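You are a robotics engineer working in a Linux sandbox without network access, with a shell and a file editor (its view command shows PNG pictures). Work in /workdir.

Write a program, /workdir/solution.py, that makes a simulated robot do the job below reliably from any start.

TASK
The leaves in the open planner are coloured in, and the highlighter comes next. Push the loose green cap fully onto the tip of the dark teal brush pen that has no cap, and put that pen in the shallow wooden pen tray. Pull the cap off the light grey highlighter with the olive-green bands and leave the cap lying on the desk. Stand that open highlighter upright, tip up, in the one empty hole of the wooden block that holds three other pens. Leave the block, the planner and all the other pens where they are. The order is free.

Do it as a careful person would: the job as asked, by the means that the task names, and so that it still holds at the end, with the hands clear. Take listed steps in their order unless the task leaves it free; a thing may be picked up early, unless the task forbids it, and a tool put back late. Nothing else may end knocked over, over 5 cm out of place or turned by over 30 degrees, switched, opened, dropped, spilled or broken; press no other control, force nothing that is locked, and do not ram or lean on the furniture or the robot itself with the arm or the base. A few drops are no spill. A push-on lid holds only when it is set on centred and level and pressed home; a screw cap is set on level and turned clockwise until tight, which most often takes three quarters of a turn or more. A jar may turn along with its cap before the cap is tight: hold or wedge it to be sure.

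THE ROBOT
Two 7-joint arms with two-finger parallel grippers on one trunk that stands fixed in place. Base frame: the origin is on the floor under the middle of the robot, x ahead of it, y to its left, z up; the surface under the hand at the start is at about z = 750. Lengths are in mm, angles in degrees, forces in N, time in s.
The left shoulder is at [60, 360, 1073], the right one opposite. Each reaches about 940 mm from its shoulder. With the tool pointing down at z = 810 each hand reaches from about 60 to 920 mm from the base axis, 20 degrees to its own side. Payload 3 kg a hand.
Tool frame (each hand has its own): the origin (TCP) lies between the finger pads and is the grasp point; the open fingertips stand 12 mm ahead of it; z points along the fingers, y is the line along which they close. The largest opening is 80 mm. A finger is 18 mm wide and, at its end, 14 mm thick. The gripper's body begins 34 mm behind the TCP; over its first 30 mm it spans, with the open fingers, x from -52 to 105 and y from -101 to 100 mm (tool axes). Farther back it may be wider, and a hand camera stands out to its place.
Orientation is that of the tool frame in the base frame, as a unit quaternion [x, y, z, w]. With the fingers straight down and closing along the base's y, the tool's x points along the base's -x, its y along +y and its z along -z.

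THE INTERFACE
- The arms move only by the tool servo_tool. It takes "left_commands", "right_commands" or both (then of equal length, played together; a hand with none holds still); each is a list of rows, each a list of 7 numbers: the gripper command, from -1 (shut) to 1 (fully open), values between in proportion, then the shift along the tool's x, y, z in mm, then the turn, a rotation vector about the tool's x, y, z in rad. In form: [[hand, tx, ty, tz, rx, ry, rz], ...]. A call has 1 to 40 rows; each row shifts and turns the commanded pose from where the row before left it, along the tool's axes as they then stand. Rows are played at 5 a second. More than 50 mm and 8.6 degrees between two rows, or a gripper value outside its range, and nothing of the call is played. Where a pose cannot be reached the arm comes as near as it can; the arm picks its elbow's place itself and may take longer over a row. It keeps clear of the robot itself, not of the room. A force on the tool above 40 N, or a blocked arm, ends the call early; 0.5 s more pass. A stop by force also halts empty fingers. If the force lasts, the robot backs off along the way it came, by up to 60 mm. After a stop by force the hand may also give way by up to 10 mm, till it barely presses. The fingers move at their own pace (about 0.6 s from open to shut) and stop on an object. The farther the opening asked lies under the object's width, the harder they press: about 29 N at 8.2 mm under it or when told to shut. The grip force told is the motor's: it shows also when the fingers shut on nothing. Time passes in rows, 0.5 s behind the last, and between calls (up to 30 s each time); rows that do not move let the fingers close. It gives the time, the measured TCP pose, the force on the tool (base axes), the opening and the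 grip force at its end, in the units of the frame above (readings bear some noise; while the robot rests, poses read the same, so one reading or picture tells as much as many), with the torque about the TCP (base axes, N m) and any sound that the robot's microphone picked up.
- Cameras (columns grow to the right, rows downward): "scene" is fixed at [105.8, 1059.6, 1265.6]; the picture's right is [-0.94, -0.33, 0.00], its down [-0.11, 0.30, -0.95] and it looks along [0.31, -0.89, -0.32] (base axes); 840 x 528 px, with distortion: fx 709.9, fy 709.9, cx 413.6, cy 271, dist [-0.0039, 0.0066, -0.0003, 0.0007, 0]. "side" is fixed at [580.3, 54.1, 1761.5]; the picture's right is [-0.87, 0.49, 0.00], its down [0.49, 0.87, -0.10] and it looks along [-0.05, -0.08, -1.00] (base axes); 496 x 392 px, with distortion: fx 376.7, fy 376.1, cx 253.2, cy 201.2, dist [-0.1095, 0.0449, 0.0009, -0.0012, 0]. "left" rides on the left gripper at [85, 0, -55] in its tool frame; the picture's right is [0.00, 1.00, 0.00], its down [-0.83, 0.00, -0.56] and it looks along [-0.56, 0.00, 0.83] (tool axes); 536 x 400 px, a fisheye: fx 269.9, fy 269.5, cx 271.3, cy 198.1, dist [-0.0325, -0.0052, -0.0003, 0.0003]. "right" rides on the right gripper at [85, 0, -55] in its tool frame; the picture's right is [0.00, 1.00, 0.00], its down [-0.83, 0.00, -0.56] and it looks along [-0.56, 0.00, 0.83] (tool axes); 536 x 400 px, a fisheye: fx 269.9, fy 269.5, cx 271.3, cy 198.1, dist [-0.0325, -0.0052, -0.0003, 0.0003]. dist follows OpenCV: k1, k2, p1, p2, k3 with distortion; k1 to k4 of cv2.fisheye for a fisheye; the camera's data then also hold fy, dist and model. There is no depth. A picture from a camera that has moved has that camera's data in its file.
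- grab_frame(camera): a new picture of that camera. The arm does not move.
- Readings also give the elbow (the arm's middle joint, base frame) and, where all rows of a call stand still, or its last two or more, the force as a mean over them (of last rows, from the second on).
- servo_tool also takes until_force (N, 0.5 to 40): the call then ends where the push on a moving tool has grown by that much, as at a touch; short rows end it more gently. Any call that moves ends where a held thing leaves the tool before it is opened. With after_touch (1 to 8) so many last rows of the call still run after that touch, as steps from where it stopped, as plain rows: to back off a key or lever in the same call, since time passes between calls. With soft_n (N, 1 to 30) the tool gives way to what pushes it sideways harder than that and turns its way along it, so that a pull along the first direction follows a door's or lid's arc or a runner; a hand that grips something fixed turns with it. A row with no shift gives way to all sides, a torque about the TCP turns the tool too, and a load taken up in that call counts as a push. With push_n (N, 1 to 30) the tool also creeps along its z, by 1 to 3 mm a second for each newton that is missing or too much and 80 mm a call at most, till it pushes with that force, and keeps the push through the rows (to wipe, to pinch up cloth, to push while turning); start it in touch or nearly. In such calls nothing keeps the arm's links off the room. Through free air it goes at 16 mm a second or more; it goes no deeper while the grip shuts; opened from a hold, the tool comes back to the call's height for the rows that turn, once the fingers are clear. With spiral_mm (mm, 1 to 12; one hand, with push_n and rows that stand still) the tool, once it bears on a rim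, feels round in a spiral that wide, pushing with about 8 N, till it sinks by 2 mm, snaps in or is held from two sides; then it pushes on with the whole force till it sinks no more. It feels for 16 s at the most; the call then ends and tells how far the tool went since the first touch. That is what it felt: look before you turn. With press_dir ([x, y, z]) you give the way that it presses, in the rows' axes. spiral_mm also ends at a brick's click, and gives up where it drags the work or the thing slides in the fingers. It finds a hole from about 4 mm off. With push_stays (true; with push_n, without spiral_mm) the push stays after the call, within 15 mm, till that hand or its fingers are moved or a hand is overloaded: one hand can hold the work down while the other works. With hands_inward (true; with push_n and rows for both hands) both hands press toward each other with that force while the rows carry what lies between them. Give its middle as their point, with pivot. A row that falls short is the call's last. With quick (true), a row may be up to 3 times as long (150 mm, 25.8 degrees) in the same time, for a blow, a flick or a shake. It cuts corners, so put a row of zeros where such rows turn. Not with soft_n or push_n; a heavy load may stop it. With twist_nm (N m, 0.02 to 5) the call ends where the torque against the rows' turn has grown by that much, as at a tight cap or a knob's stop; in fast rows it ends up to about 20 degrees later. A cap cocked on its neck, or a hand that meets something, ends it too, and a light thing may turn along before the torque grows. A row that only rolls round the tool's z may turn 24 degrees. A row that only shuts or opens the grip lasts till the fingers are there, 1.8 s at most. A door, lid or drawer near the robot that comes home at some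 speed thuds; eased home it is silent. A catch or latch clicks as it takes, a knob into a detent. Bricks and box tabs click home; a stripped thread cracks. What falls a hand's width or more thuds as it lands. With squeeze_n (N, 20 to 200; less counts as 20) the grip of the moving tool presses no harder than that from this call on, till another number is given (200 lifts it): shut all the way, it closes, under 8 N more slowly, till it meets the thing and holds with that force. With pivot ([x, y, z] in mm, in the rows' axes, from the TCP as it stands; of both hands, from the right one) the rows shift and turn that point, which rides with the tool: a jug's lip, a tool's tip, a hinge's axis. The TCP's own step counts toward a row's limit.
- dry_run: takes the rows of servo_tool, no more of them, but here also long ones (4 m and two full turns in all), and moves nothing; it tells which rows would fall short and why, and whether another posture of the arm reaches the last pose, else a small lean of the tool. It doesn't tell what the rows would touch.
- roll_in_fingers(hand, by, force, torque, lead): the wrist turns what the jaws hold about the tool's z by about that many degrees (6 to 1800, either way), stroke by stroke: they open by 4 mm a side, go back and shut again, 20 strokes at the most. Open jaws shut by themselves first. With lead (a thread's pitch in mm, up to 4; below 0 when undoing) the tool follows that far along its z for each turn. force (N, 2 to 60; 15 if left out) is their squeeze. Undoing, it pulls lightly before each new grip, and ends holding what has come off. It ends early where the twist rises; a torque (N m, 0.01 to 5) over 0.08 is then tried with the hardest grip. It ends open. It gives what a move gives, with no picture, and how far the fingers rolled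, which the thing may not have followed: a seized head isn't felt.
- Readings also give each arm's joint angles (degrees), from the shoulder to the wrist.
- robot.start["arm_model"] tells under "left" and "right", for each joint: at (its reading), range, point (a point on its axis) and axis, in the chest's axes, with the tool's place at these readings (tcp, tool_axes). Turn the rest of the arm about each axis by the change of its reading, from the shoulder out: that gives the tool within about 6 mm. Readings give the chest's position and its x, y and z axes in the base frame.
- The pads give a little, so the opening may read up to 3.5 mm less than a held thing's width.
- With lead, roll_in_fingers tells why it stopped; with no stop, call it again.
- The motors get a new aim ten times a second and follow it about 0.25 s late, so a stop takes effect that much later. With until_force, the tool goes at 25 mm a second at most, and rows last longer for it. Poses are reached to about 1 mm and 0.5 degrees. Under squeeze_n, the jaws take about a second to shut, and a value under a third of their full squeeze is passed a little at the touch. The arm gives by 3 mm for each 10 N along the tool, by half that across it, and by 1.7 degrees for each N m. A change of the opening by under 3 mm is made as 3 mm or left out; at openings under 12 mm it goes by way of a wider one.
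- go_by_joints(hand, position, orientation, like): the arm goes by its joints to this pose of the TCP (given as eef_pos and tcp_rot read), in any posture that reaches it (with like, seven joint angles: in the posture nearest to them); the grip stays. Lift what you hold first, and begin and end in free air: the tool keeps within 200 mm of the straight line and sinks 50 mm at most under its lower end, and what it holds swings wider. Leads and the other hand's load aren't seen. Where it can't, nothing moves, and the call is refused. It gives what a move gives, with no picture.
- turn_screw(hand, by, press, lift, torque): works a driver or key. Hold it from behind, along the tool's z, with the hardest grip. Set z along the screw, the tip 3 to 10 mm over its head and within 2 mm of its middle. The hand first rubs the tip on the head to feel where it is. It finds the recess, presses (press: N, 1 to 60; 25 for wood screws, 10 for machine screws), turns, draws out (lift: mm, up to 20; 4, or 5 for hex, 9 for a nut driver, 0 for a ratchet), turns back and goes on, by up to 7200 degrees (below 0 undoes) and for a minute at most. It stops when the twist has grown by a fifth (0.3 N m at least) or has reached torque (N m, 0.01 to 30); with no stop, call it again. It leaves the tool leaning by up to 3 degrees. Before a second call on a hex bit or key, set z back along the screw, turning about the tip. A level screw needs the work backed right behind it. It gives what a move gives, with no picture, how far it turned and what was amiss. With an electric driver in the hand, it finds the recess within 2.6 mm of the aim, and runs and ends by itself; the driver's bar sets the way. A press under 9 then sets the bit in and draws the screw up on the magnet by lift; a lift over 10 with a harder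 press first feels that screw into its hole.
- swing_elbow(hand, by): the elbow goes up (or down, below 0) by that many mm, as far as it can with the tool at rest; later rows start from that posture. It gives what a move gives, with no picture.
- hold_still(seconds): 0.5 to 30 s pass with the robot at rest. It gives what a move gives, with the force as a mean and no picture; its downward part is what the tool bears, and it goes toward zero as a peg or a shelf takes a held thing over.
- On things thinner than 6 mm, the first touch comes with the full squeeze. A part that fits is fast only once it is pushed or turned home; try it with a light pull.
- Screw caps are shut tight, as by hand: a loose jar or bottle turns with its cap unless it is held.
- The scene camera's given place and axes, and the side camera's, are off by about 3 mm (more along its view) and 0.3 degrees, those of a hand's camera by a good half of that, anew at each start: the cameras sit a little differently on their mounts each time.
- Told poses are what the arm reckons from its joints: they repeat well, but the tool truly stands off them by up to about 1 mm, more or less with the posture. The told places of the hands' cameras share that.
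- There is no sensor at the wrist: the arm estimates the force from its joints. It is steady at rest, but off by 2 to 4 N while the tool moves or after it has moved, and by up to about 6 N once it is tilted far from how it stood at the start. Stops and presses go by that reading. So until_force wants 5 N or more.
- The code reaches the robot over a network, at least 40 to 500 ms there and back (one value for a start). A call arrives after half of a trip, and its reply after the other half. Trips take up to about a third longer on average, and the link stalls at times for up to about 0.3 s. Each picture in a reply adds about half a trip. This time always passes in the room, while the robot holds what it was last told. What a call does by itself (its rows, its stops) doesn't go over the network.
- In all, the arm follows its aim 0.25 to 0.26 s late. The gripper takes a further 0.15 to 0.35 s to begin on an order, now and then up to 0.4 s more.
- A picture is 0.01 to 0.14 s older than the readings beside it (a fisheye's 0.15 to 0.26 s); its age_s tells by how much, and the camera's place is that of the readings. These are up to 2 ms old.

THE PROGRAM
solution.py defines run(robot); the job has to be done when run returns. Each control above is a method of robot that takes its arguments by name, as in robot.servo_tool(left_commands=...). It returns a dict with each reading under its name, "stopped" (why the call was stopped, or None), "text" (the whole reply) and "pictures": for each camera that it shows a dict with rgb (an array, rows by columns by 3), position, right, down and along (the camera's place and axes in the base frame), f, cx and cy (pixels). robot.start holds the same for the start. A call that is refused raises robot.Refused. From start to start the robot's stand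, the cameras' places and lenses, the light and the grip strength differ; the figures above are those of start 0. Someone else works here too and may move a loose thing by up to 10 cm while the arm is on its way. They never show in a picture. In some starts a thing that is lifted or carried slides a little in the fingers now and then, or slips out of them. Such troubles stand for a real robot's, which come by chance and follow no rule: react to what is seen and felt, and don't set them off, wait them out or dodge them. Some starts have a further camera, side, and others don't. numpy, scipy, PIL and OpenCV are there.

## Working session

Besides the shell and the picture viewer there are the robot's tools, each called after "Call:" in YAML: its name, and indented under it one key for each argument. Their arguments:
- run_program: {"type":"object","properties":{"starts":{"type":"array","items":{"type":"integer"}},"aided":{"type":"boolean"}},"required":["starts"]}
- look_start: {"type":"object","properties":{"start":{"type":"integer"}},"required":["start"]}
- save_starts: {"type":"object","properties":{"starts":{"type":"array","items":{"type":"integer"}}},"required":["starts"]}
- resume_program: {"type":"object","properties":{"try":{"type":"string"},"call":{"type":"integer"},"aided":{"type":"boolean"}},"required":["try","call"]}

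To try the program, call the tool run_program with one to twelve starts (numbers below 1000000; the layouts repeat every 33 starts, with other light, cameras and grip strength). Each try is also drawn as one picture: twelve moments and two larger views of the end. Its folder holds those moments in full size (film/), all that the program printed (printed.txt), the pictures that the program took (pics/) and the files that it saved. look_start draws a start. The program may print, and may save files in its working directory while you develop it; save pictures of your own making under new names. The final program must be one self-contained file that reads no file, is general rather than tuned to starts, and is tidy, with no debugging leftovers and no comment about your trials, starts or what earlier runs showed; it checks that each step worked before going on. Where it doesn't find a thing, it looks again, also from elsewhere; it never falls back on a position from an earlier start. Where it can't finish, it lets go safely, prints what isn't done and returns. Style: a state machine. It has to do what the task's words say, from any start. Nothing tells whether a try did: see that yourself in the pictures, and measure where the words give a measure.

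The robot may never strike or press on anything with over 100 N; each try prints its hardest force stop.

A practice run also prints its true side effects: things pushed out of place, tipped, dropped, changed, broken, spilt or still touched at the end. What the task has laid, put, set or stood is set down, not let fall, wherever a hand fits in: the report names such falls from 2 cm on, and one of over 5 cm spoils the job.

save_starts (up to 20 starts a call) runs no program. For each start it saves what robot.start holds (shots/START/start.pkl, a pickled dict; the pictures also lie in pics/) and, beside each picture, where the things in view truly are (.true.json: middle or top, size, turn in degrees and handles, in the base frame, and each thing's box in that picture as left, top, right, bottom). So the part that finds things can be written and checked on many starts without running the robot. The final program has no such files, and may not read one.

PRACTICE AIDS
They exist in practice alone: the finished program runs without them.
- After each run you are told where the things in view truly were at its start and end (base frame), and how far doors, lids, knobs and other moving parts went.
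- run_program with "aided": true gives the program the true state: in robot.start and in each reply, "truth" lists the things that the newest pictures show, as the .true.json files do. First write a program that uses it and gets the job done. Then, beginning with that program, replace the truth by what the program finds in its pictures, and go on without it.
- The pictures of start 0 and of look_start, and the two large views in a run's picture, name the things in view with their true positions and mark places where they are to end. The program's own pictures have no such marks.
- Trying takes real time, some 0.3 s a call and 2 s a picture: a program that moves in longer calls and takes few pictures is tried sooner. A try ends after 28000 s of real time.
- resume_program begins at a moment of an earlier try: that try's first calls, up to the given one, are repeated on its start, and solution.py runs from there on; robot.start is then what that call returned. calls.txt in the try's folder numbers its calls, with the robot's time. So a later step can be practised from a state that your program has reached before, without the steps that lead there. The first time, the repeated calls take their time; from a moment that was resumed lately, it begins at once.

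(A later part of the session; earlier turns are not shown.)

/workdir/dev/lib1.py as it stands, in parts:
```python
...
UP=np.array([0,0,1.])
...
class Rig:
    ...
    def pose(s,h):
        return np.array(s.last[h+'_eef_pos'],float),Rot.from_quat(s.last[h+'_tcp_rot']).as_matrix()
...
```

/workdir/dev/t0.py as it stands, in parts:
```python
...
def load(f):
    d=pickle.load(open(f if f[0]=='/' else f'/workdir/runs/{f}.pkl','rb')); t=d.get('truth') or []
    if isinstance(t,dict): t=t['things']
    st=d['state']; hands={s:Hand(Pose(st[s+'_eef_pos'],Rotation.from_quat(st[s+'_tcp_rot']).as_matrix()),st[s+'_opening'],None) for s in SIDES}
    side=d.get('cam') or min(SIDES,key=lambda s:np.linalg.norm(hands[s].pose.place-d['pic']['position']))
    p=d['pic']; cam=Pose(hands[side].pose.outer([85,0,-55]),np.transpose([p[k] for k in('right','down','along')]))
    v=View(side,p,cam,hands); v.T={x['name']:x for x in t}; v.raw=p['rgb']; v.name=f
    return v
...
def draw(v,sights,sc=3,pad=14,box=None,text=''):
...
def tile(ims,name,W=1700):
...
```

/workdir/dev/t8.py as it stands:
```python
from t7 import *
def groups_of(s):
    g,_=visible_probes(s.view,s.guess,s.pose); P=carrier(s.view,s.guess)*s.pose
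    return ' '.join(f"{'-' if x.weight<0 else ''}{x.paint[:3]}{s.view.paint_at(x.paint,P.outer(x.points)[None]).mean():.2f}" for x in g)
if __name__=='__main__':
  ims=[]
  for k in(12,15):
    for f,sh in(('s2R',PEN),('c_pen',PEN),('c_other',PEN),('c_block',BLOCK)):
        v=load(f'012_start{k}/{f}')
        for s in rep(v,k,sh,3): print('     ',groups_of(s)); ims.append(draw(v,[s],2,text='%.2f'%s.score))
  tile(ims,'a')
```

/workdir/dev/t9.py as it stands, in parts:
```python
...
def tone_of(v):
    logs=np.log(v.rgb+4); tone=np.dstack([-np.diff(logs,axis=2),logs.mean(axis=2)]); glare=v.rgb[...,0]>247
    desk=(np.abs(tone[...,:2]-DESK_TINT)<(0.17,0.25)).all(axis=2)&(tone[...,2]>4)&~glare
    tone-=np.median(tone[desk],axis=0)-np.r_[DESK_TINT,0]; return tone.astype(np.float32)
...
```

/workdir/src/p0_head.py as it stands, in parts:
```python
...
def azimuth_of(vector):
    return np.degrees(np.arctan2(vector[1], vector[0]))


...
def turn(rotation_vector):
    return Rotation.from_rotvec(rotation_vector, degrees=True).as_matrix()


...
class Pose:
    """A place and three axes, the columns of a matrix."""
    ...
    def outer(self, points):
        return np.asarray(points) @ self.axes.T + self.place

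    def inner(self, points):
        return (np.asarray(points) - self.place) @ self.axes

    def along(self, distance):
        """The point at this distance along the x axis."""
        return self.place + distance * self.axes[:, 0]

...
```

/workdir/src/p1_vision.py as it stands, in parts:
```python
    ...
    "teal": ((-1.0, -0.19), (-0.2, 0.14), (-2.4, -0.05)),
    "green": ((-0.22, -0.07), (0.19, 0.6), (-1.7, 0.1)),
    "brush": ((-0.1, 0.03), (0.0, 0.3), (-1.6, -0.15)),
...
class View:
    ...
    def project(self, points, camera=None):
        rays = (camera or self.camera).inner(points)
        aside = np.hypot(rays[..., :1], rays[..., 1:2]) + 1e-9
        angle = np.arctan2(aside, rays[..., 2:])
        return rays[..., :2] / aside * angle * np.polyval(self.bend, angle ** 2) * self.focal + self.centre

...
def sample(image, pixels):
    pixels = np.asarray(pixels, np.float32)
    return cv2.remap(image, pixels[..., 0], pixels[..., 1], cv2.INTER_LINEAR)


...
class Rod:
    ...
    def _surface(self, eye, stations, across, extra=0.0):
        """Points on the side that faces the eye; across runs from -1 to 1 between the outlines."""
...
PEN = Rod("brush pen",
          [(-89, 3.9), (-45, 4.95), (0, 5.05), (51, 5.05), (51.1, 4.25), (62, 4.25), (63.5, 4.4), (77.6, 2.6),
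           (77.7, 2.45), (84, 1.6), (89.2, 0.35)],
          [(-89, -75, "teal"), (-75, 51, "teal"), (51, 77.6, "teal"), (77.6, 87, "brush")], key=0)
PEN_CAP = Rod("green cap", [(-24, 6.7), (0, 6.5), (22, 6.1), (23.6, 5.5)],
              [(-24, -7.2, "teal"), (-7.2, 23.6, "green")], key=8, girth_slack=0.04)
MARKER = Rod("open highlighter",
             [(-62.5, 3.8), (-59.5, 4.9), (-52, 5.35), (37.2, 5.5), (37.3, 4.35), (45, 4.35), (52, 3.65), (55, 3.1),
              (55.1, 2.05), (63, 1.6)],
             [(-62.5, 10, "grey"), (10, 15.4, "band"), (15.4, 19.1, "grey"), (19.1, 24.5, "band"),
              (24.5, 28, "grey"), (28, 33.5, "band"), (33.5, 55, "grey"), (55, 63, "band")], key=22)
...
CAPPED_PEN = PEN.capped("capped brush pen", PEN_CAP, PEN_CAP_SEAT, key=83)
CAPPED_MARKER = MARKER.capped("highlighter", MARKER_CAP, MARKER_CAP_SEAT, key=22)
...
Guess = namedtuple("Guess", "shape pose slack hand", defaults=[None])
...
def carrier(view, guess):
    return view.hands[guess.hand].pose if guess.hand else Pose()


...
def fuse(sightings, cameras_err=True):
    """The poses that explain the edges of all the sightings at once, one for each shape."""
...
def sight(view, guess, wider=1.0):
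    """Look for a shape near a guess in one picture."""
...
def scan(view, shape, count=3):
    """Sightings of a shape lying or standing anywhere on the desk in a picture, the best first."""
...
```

```bash
cd /workdir/dev && cat > t10.py <<'E'
from t9 import *
ims=[]
for k in(6,7,8,10):
  for tag,sh,name in(('pen',PEN,'sage brush pen'),('cap',PEN_CAP,'sage pen cap'),('hl',CAPPED_MARKER,'olive highlighter')):
    V={f:load(f'011_start{k}/{tag}_{f}') for f in('far','near','hover')}
    c=np.array([v.T[name]['centre'] for v in V.values() if name in v.T][-1],float)
    F=scan(V['far'],sh); 
    if not F: print(k,tag,'none'); continue
    s=F[0]; out=f'{k} {tag} far {s.score:.2f} {s.pose.place-c} '
    for f in('near','hover'):
        g=Guess(sh,s.pose,(4,3,8,0,4,3)); n=sight(V[f],g)
        P=fuse([s._replace(guess=g),n])[sh]
        out+=f'| {f} {n.score:.2f}/{n.share:.1f} {n.pose.place-c} -> {P.place-c} az {azimuth_of(P.axes[:,0]):.1f} sl {np.degrees(np.arcsin(P.axes[2,0])):.1f} '
    print(out)
for k in (12,33):
    v=load(f'012_start{k}/s2R'); c,az=TR[PEN_CAP]; s=sight(v,Guess(PEN_CAP,Pose(np.array(c)+off(k),turn(az*UP)),LIE)); T=tone_of(v)
    print(groups_of(s)); t=sample(T,v.project(s.pose.outer(np.array([(x,0,0) for x in(-20,-12,0,8,16)])))[None])[0]; print('      ',' '.join(f'({x[0]:.2f},{x[1]:.2f},{x[2]:.1f})' for x in t))
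    ims.append(draw(v,[s],6,pad=20)); ims.append(np.ascontiguousarray(v.raw[:,:,::-1]))
tile(ims,'a')
E
python3 t10.py
```

```text
6 pen far 0.97 [ 6.91  4.9  -8.24] | near 0.97/1.0 [ 0.9   1.57 -5.49] -> [1.31 1.4  5.29] az 98.5 sl 8.3 | hover 0.85/1.0 [ 1.2  -1.23 -4.09] -> [1.6  2.3  2.23] az 99.0 sl 9.2 
6 cap far 0.98 [ 0.01  0.35 -3.03] | near 0.99/1.0 [0.56 1.15 0.86] -> [0.35 0.92 0.3 ] az 46.9 sl -1.0 | hover 0.97/1.0 [-0.27  2.95 -2.48] -> [-1.58  1.24 -4.71] az 47.2 sl -2.0 
6 hl far 0.90 [-1.88 -0.17 -0.68] | near 0.93/1.0 [-2.05 -1.58  0.92] -> [-2.04 -1.84  0.78] az 179.7 sl 0.4 | hover 0.86/1.0 [-2.22 -0.92 -0.63] -> [-2.26 -0.8  -0.89] az 179.8 sl 0.0 
7 pen far 0.98 [ 1.79  1.87 -9.18] | near 0.97/1.0 [ 1.04  1.55 -3.52] -> [ 1.47  0.56 -3.  ] az 98.0 sl 7.5 | hover 0.84/1.0 [ 1.46 -0.2  -3.73] -> [ 1.37  0.65 -2.  ] az 97.9 sl 7.9 
7 cap far 0.97 [ 1.39 -1.95 -4.59] | near 0.96/1.0 [ 0.57 -0.21 -4.36] -> [-0.37 -0.72 -6.38] az 61.0 sl -0.3 | hover 0.98/1.0 [ 0.59 -0.32 -3.08] -> [ 0.1  -1.14 -4.16] az 61.0 sl 1.3 
7 hl far 0.94 [-1.02  0.6  -3.03] | near 0.93/1.0 [-1.34  0.64 -2.03] -> [-1.36  0.67 -2.37] az -179.8 sl 0.5 | hover 0.89/1.0 [-1.36  1.08 -2.18] -> [-1.37  1.08 -2.48] az 179.9 sl 0.1 
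8 pen far 0.97 [ 0.33  1.77 -8.93] | near 0.97/1.0 [-0.18 -0.06 -4.09] -> [ 0.09  0.21 -2.93] az 98.1 sl 6.9 | hover 0.84/1.0 [ 0.34 -1.03 -3.62] -> [ 0.12 -0.12 -1.98] az 98.1 sl 7.7 
8 cap far 0.96 [ 0.41  0.74 -3.96] | near 0.95/1.0 [ 0.11 -0.59 -3.73] -> [ 0.74  0.29 -1.41] az 60.7 sl 2.7 | hover 0.94/1.0 [-0.11 -0.84 -2.68] -> [ 0.77  0.73 -0.72] az 60.7 sl 3.0 
8 hl far 0.93 [-0.46  0.35 -3.17] | near 0.92/1.0 [-0.64  0.49 -1.22] -> [-0.62  0.52 -1.37] az 180.0 sl 0.6 | hover 0.87/1.0 [-0.09  0.22 -1.78] -> [-0.36  0.28 -1.59] az -179.9 sl 0.1 
10 pen far 0.97 [ 1.33  2.31 -7.14] | near 0.96/1.0 [ 0.32  1.22 -1.98] -> [ 0.51  1.35 -0.36] az 98.3 sl 6.8 | hover 0.81/1.0 [ 0.71 -0.79 -1.77] -> [0.7  0.26 0.17] az 98.2 sl 7.2 
10 cap far 0.97 [-1.02 -1.6  -3.05] | near 0.95/1.0 [-1.02 -1.43 -2.65] -> [-1.05 -1.43 -2.76] az 61.1 sl 1.4 | hover 0.97/1.0 [-1.   -1.27 -1.85] -> [-1.03 -1.31 -1.94] az 61.0 sl 1.9 
10 hl far 0.94 [-2.13 -1.31 -2.01] | near 0.93/1.0 [-1.97 -0.94 -1.07] -> [-2.11 -0.83 -0.77] az -179.7 sl 0.9 | hover 0.91/1.0 [-1.94 -0.57 -0.92] -> [-2.23 -0.59 -0.96] az -179.8 sl 0.6 
tea0.95 -tea0.00 gre0.40 -gre0.00 -tea0.00 -gre0.00 edg0.96 -thi0.01 -thi0.00
       (-0.27,-0.07,-0.4) (-0.28,-0.08,-0.3) (-0.09,0.12,0.0) (-0.07,0.14,0.0) (-0.08,0.14,0.1)
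tea0.95 -tea0.00 gre0.14 -gre0.00 -tea0.00 -gre0.00 edg0.96 -thi0.02 -thi0.00
       (-0.27,-0.09,-0.5) (-0.28,-0.09,-0.3) (-0.11,0.10,-0.1) (-0.10,0.12,-0.0) (-0.10,0.11,-0.0)
```

View /workdir/view/a.png

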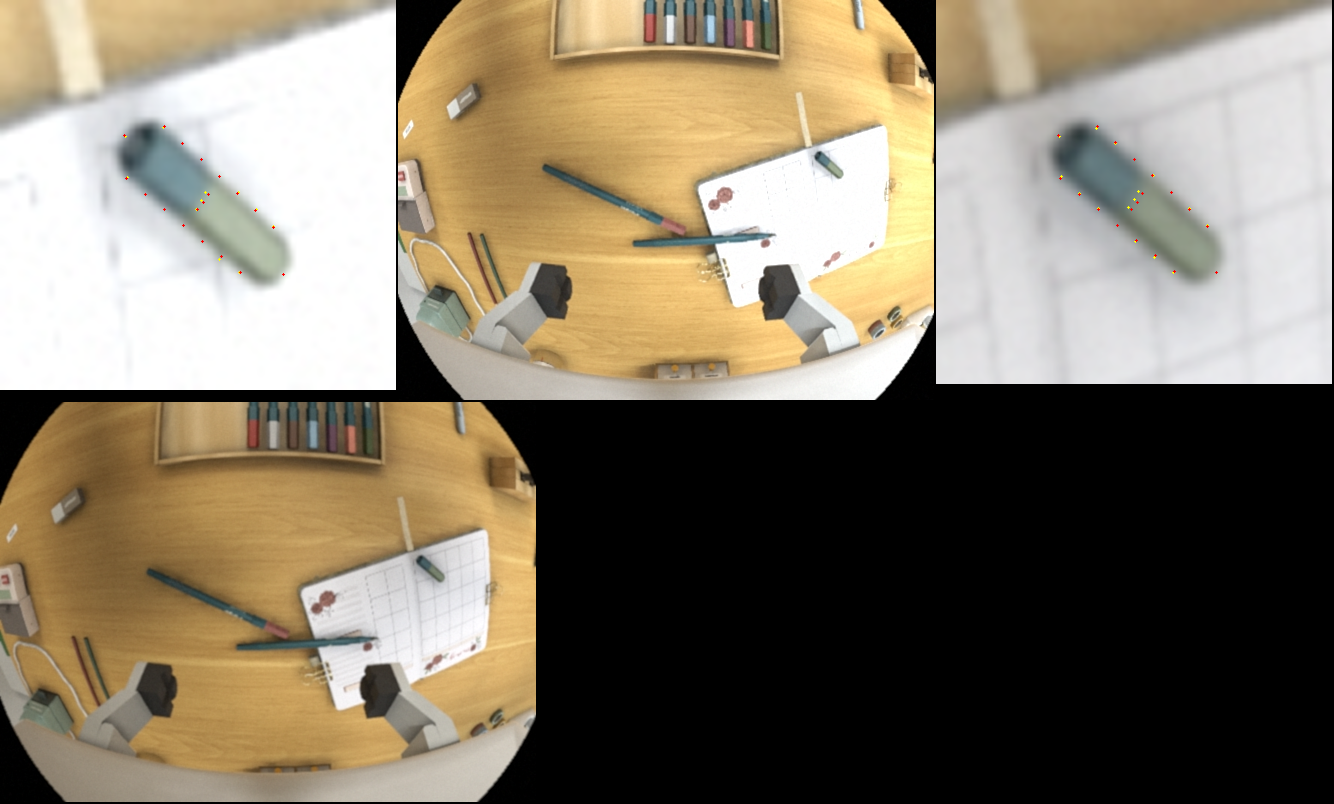

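```bash
cd /workdir && sed -i 's/"green": ((-0.22, -0.07), (0.19, 0.6), (-1.7, 0.1))/"green": ((-0.22, -0.07), (0.14, 0.6), (-1.7, 0.1))/' src/p1_vision.py && cd dev && cat > t11.py <<'E'
from t9 import *
import re
HS=(3,0.8,1.5,0,3,0.5)
def inh(k): return [np.array(x.split(),float) for x in re.findall(r'in hand \[(.*?)\]',open(f'/workdir/runs/011_start{k}/printed.txt').read())]
def fmt(P): return f'({P.place[0]:.1f},{P.place[1]:.1f},{P.place[2]:.1f} p{np.degrees(np.arcsin(-P.axes[2,0])):.1f})'
def L(k,f,loads):
    v=load(f'011_start{k}/{f}')
    for g in loads: v.hands[g.hand]=v.hands[g.hand]._replace(load=g)
    return v
if __name__=='__main__':
 for k in(6,7,8,10):
    ip,ic,ih=inh(k); print('start',k,'true',ip,ic,ih)
    P=Guess(PEN,Pose((-35,0,6.5)),HS,'right');C=Guess(PEN_CAP,Pose((-5,0,6.5)),HS,'left');M=Guess(CAPPED_MARKER,Pose((-18,0,6.5)),HS,'left');O=M._replace(shape=MARKER);Q=P._replace(shape=CAPPED_PEN)
    out=''
    for f,g in(('pen_held',P),('penup',P),('cap_held',C),('hl_held',M),('u0L',M),('b0L',O),('j5R',Q),('tray2',Q)):
        s=sight(L(k,f,[g]),g); out+=f' {f} {s.score:.2f} {fmt(fuse([s])[g.shape])}'
    print(out)
    S={f:[sight(L(k,f,[P,C]),g) for g in(P,C)] for f in('j0L','j0R','j1L','j1R','j2L','j2R')}
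    print('   ',' '.join(f'{f}:'+','.join(f'{s.score:.2f}/{s.share:.1f}' for s in ss) for f,ss in S.items()))
    v=S['j1R'][0].view
    def gap(R): 
        d=(v.hands['left'].pose*R[PEN_CAP]).along(-24)-(v.hands['right'].pose*R[PEN]).along(89); return d
    print('    prior gap',gap({PEN:P.pose,PEN_CAP:C.pose}),'truth',np.array(v.T['sage pen cap']['centre'])-v.T['sage brush pen']['centre']-[0,0,113])
    for fs in(('j1R',),('j1R','j1L'),('j0L','j0R','j1R','j1L'),list(S)):
        R=fuse([s for f in fs for s in S[f] if s.share>0.15 and s.score>0.5]); print('    ',gap(R),fmt(R[PEN]),fmt(R[PEN_CAP]),fs)
E
python3 t11.py
```

```text
start 6 true [-35.1   0.    6.1] [-5.2 -0.3  7.9] [-17.9   0.3   6.2]
 pen_held 0.79 (-34.3,0.1,6.3 p0.7) penup 0.64 (-35.3,0.0,6.4 p-0.4) cap_held 0.76 (-3.0,-0.2,7.2 p-0.7) hl_held 0.90 (-16.3,-0.2,6.5 p-0.6) u0L 0.90 (-16.1,-0.2,6.6 p-0.4) b0L 0.80 (-15.7,-0.2,6.4 p-0.2) j5R 0.59 (-33.0,0.1,6.7 p0.9) tray2 0.85 (-32.9,0.1,6.5 p-1.1)
    j0L:0.31/0.4,0.74/0.8 j0R:0.64/0.7,0.00/0.0 j1L:0.71/0.3,0.66/0.8 j1R:0.64/0.7,0.97/0.5 j2L:0.62/0.3,0.63/0.8 j2R:0.64/0.7,0.96/0.6
    prior gap [-0.25  2.41 17.08] truth [ 1.  2. 17.]
     [-0.21  1.43 18.12] (-35.0,0.0,6.5 p-0.2) (-4.0,-0.1,7.0 p0.7) ('j1R',)
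     [-0.2   1.35 18.29] (-34.8,0.1,6.5 p-0.1) (-3.6,-0.1,7.8 p-1.0) ('j1R', 'j1L')
     [-0.27  1.3  18.33] (-34.9,0.2,6.4 p-0.1) (-3.6,-0.1,7.9 p-0.9) ('j0L', 'j0R', 'j1R', 'j1L')
     [-0.29  1.69 18.53] (-35.2,0.2,6.4 p-0.1) (-3.8,-0.0,7.8 p-1.5) ['j0L', 'j0R', 'j1L', 'j1R', 'j2L', 'j2R']
start 7 true [-36.5   0.3   6.2] [-5.5 -0.3  7.8] [-18.2   0.3   6. ]
 pen_held 0.80 (-35.1,0.3,6.4 p0.4) penup 0.67 (-35.8,0.3,6.3 p0.6) cap_held 0.84 (-3.3,0.2,7.5 p2.7) hl_held 0.90 (-17.1,0.3,7.3 p-0.3) u0L 0.91 (-17.1,0.3,7.2 p-0.1) b0L 0.72 (-15.5,0.3,6.4 p-1.5) j5R 0.65 (-34.5,0.3,6.8 p0.9) tray2 0.79 (-34.0,0.3,6.7 p-1.3)
    j0L:0.37/0.4,0.50/0.8 j0R:0.64/0.7,0.00/0.0 j1L:0.72/0.3,0.48/0.8 j1R:0.63/0.7,0.98/0.5 j2L:0.66/0.3,0.48/0.8 j2R:0.64/0.7,0.99/0.6
    prior gap [ 0.25  1.18 14.54] truth [ 1.  1. 17.]
     [ 0.37  2.07 16.67] (-35.7,0.0,6.4 p0.8) (-3.5,-0.3,6.7 p0.9) ('j1R',)
     [ 0.38  2.47 16.46] (-35.4,-0.1,6.4 p1.1) (-3.5,-0.2,6.7 p0.9) ('j1R', 'j1L')
     [ 0.34  2.39 16.59] (-35.4,-0.1,6.4 p1.1) (-3.4,-0.1,6.7 p1.0) ('j0L', 'j0R', 'j1R', 'j1L')
     [ 0.69  2.83 16.72] (-35.6,-0.3,6.4 p1.1) (-3.4,-0.4,6.4 p0.5) ['j0L', 'j0R', 'j1L', 'j1R', 'j2L', 'j2R']
start 8 true [-35.3   0.2   6.1] [-5.1  0.1  8.6] [-17.8  -0.1   7. ]
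 pen_held 0.84 (-34.9,-0.1,6.3 p1.3) penup 0.64 (-35.9,-0.0,6.5 p0.2) cap_held 0.80 (-3.7,0.1,7.7 p3.3) hl_held 0.87 (-17.6,0.1,7.4 p-0.4) u0L 0.89 (-17.0,0.1,7.1 p-0.2) b0L 0.73 (-16.0,0.1,6.5 p-1.8) j5R 0.62 (-33.7,-0.1,6.8 p1.8) tray2 0.79 (-33.7,-0.1,6.9 p-0.8)
    j0L:0.32/0.4,0.37/0.8 j0R:0.66/0.7,0.00/0.0 j1L:0.76/0.3,0.41/0.8 j1R:0.64/0.7,0.98/0.5 j2L:0.47/0.2,0.27/0.8 j2R:0.66/0.7,0.97/0.6
    prior gap [-0.09  0.59 16.31] truth [ 0. -1. 18.]
     [ 0.31  0.   18.33] (-36.0,-0.2,6.5 p0.1) (-4.0,-0.1,6.8 p1.0) ('j1R',)
     [ 0.31  0.75 17.94] (-35.5,-0.2,6.4 p0.6) (-3.9,-0.1,6.9 p1.1) ('j1R', 'j1L')
     [ 0.3   0.39 18.15] (-35.7,-0.2,6.5 p0.5) (-3.8,-0.1,7.0 p1.2) ('j0L', 'j0R', 'j1R', 'j1L')
     [ 0.17  0.3  18.09] (-35.6,-0.0,6.5 p0.5) (-3.9,0.1,7.1 p1.1) ['j0L', 'j0R', 'j1L', 'j1R', 'j2L', 'j2R']
start 10 true [-35.5  -0.    5.9] [-4.7 -0.   8.2] [-17.7   0.1   6.3]
 pen_held 0.77 (-33.6,0.0,6.1 p1.2) penup 0.63 (-34.6,-0.0,6.2 p0.2) cap_held 0.81 (-4.4,-0.0,7.3 p3.0) hl_held 0.94 (-16.6,-0.1,6.8 p-0.3) u0L 0.91 (-16.3,-0.0,6.7 p-0.1) b0L 0.74 (-16.1,-0.1,6.7 p0.0) j5R 0.63 (-33.6,-0.1,7.4 p-1.8) tray2 0.78 (-32.8,0.1,6.9 p-3.0)
    j0L:0.32/0.4,0.46/0.8 j0R:0.66/0.7,0.00/0.0 j1L:0.78/0.3,0.39/0.8 j1R:0.66/0.7,0.94/0.5 j2L:0.56/0.2,0.41/0.8 j2R:0.66/0.7,0.87/0.6
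    prior gap [ 0.17  0.08 15.43] truth [ 0.  0. 14.]
     [ 0.77 -0.87 12.65] (-33.9,-0.3,6.3 p0.0) (-6.7,-0.4,7.1 p1.5) ('j1R',)
     [ 0.78 -0.04 12.26] (-33.4,-0.3,6.2 p0.6) (-6.6,-0.4,7.2 p1.6) ('j1R', 'j1L')
     [ 0.78 -0.25 12.38] (-33.5,-0.3,6.0 p0.4) (-6.6,-0.4,7.2 p1.6) ('j0L', 'j0R', 'j1R', 'j1L')
     [ 0.89 -0.06 13.87] (-33.8,-0.4,5.9 p0.5) (-5.4,-0.4,7.1 p2.1) ['j0L', 'j0R', 'j1L', 'j1R', 'j2L', 'j2R']
```

```bash
cd /workdir/dev && cat > t12.py <<'E'
from t11 import *
ims=[]
for k in(6,8):
    P=Guess(PEN,Pose((-35,0,6.5)),HS,'right');C=Guess(PEN_CAP,Pose((-5,0,6.5)),HS,'left');M=Guess(CAPPED_MARKER,Pose((-18,0,6.5)),HS,'left');O=M._replace(shape=MARKER);Q=P._replace(shape=CAPPED_PEN)
    for f,g in(('penup',P),('cap_held',C),('j0L',C),('j2L',C),('j2R',C),('j5R',Q),('b0L',O)):
        v=L(k,f,[g]); s=sight(v,g); T=tone_of(v); print(k,f,'%.2f'%s.score,groups_of(s))
        st=np.array([(a+b)/2 for a,b,_ in g.shape.paints]); placed=carrier(v,g)*s.pose
        t=sample(T,v.project(placed.outer(g.shape._surface(placed.inner(v.camera.place),st,(0,))))[None])[0]; print('      ',' '.join(f'({x[0]:.2f},{x[1]:.2f},{x[2]:.1f})' for x in t))
        if k==8: ims.append(draw(v,[s],2,box=(170,0,370,400),text=f))
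tile(ims,'a')
E
python3 t12.py
```

```text
6 penup 0.64 tea0.08 -tea0.00 tea1.00 -tea0.00 bru1.00 -bru0.05 -bru0.13 edg0.96
       (-0.00,0.03,0.2) (0.08,0.33,-1.1) (-0.38,-0.07,-1.0) (-0.05,0.15,-1.2)
6 cap_held 0.76 tea0.64 gre0.84 -gre0.00 -tea0.00 -gre0.00 edg0.79
       (-0.29,-0.04,-1.0) (-0.10,0.36,-1.0)
6 j0L 0.74 tea0.50 gre0.92 -gre0.00 -tea0.04 -gre0.00 edg0.84
       (-0.18,0.00,-0.8) (-0.08,0.32,-0.8)
6 j2L 0.63 tea0.46 gre0.79 -gre0.00 -tea0.16 -gre0.00 edg0.86
       (-0.16,0.04,-0.9) (-0.08,0.40,-0.9)
6 j2R 0.96 tea0.98 -tea0.00 gre0.95 -tea0.00 edg0.94
       (-0.40,-0.07,-1.0) (-0.12,0.38,-0.9)
6 j5R 0.59 tea0.07 -tea0.00 tea0.95 -tea0.00 gre0.73 -gre0.00 -gre0.00 edg0.90
       (0.09,0.44,-1.0) (0.12,0.37,-1.1) (-0.30,-0.04,-1.1) (-0.12,0.31,-0.9)
6 b0L 0.80 gre0.82 -gre0.00 ban0.82 gre0.10 ban0.91 gre0.75 -gre0.46 ban1.00 -ban0.04 gre1.00 -gre0.00 ban0.96 -ban0.00 -ban0.00 edg0.79
       (0.06,0.12,-0.4) (0.09,0.59,-1.1) (-0.00,0.05,-0.8) (0.08,0.65,-1.0) (-0.03,0.01,-0.6) (0.05,0.64,-0.7) (-0.08,-0.05,-0.1) (-0.01,0.42,-0.2)
8 penup 0.64 tea0.07 -tea0.00 tea1.00 -tea0.00 bru1.00 -bru0.17 -bru0.00 edg0.96
       (-0.02,-0.01,0.5) (0.08,0.35,-1.1) (-0.38,-0.05,-0.9) (-0.06,0.20,-1.1)
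8 cap_held 0.80 tea0.68 gre0.86 -gre0.00 -tea0.00 -gre0.00 edg0.90
       (-0.26,-0.00,-0.8) (-0.08,0.37,-1.0)
8 j0L 0.37 tea0.04 gre0.47 -gre0.00 -tea0.00 -gre0.00 edg0.90
       (-0.11,0.09,-0.8) (0.00,0.36,-0.9)
8 j2L 0.27 tea0.00 gre0.53 -gre0.00 -tea0.28 -gre0.00 edg0.78
       (-0.08,0.08,-0.8) (-0.04,0.48,-0.9)
8 j2R 0.97 tea1.00 -tea0.00 gre0.99 -tea0.00 edg0.88
       (-0.32,-0.04,-0.9) (-0.09,0.41,-0.9)
8 j5R 0.62 tea0.04 -tea0.00 tea0.97 -tea0.00 gre0.81 -gre0.00 -gre0.00 edg0.94
       (-0.00,0.01,0.3) (0.11,0.38,-1.0) (-0.26,0.00,-1.1) (-0.08,0.30,-0.8)
8 b0L 0.73 gre0.76 -gre0.00 ban0.31 gre0.00 ban0.63 gre0.69 -gre0.30 ban1.00 -ban0.04 gre0.98 -gre0.00 ban0.97 -ban0.00 -ban0.00 edg0.75
       (0.06,0.14,-0.4) (0.13,0.66,-1.3) (0.03,0.07,-1.0) (0.08,0.68,-1.2) (-0.03,0.05,-0.6) (0.03,0.67,-0.7) (-0.08,-0.06,-0.1) (-0.04,0.41,-0.2)
```

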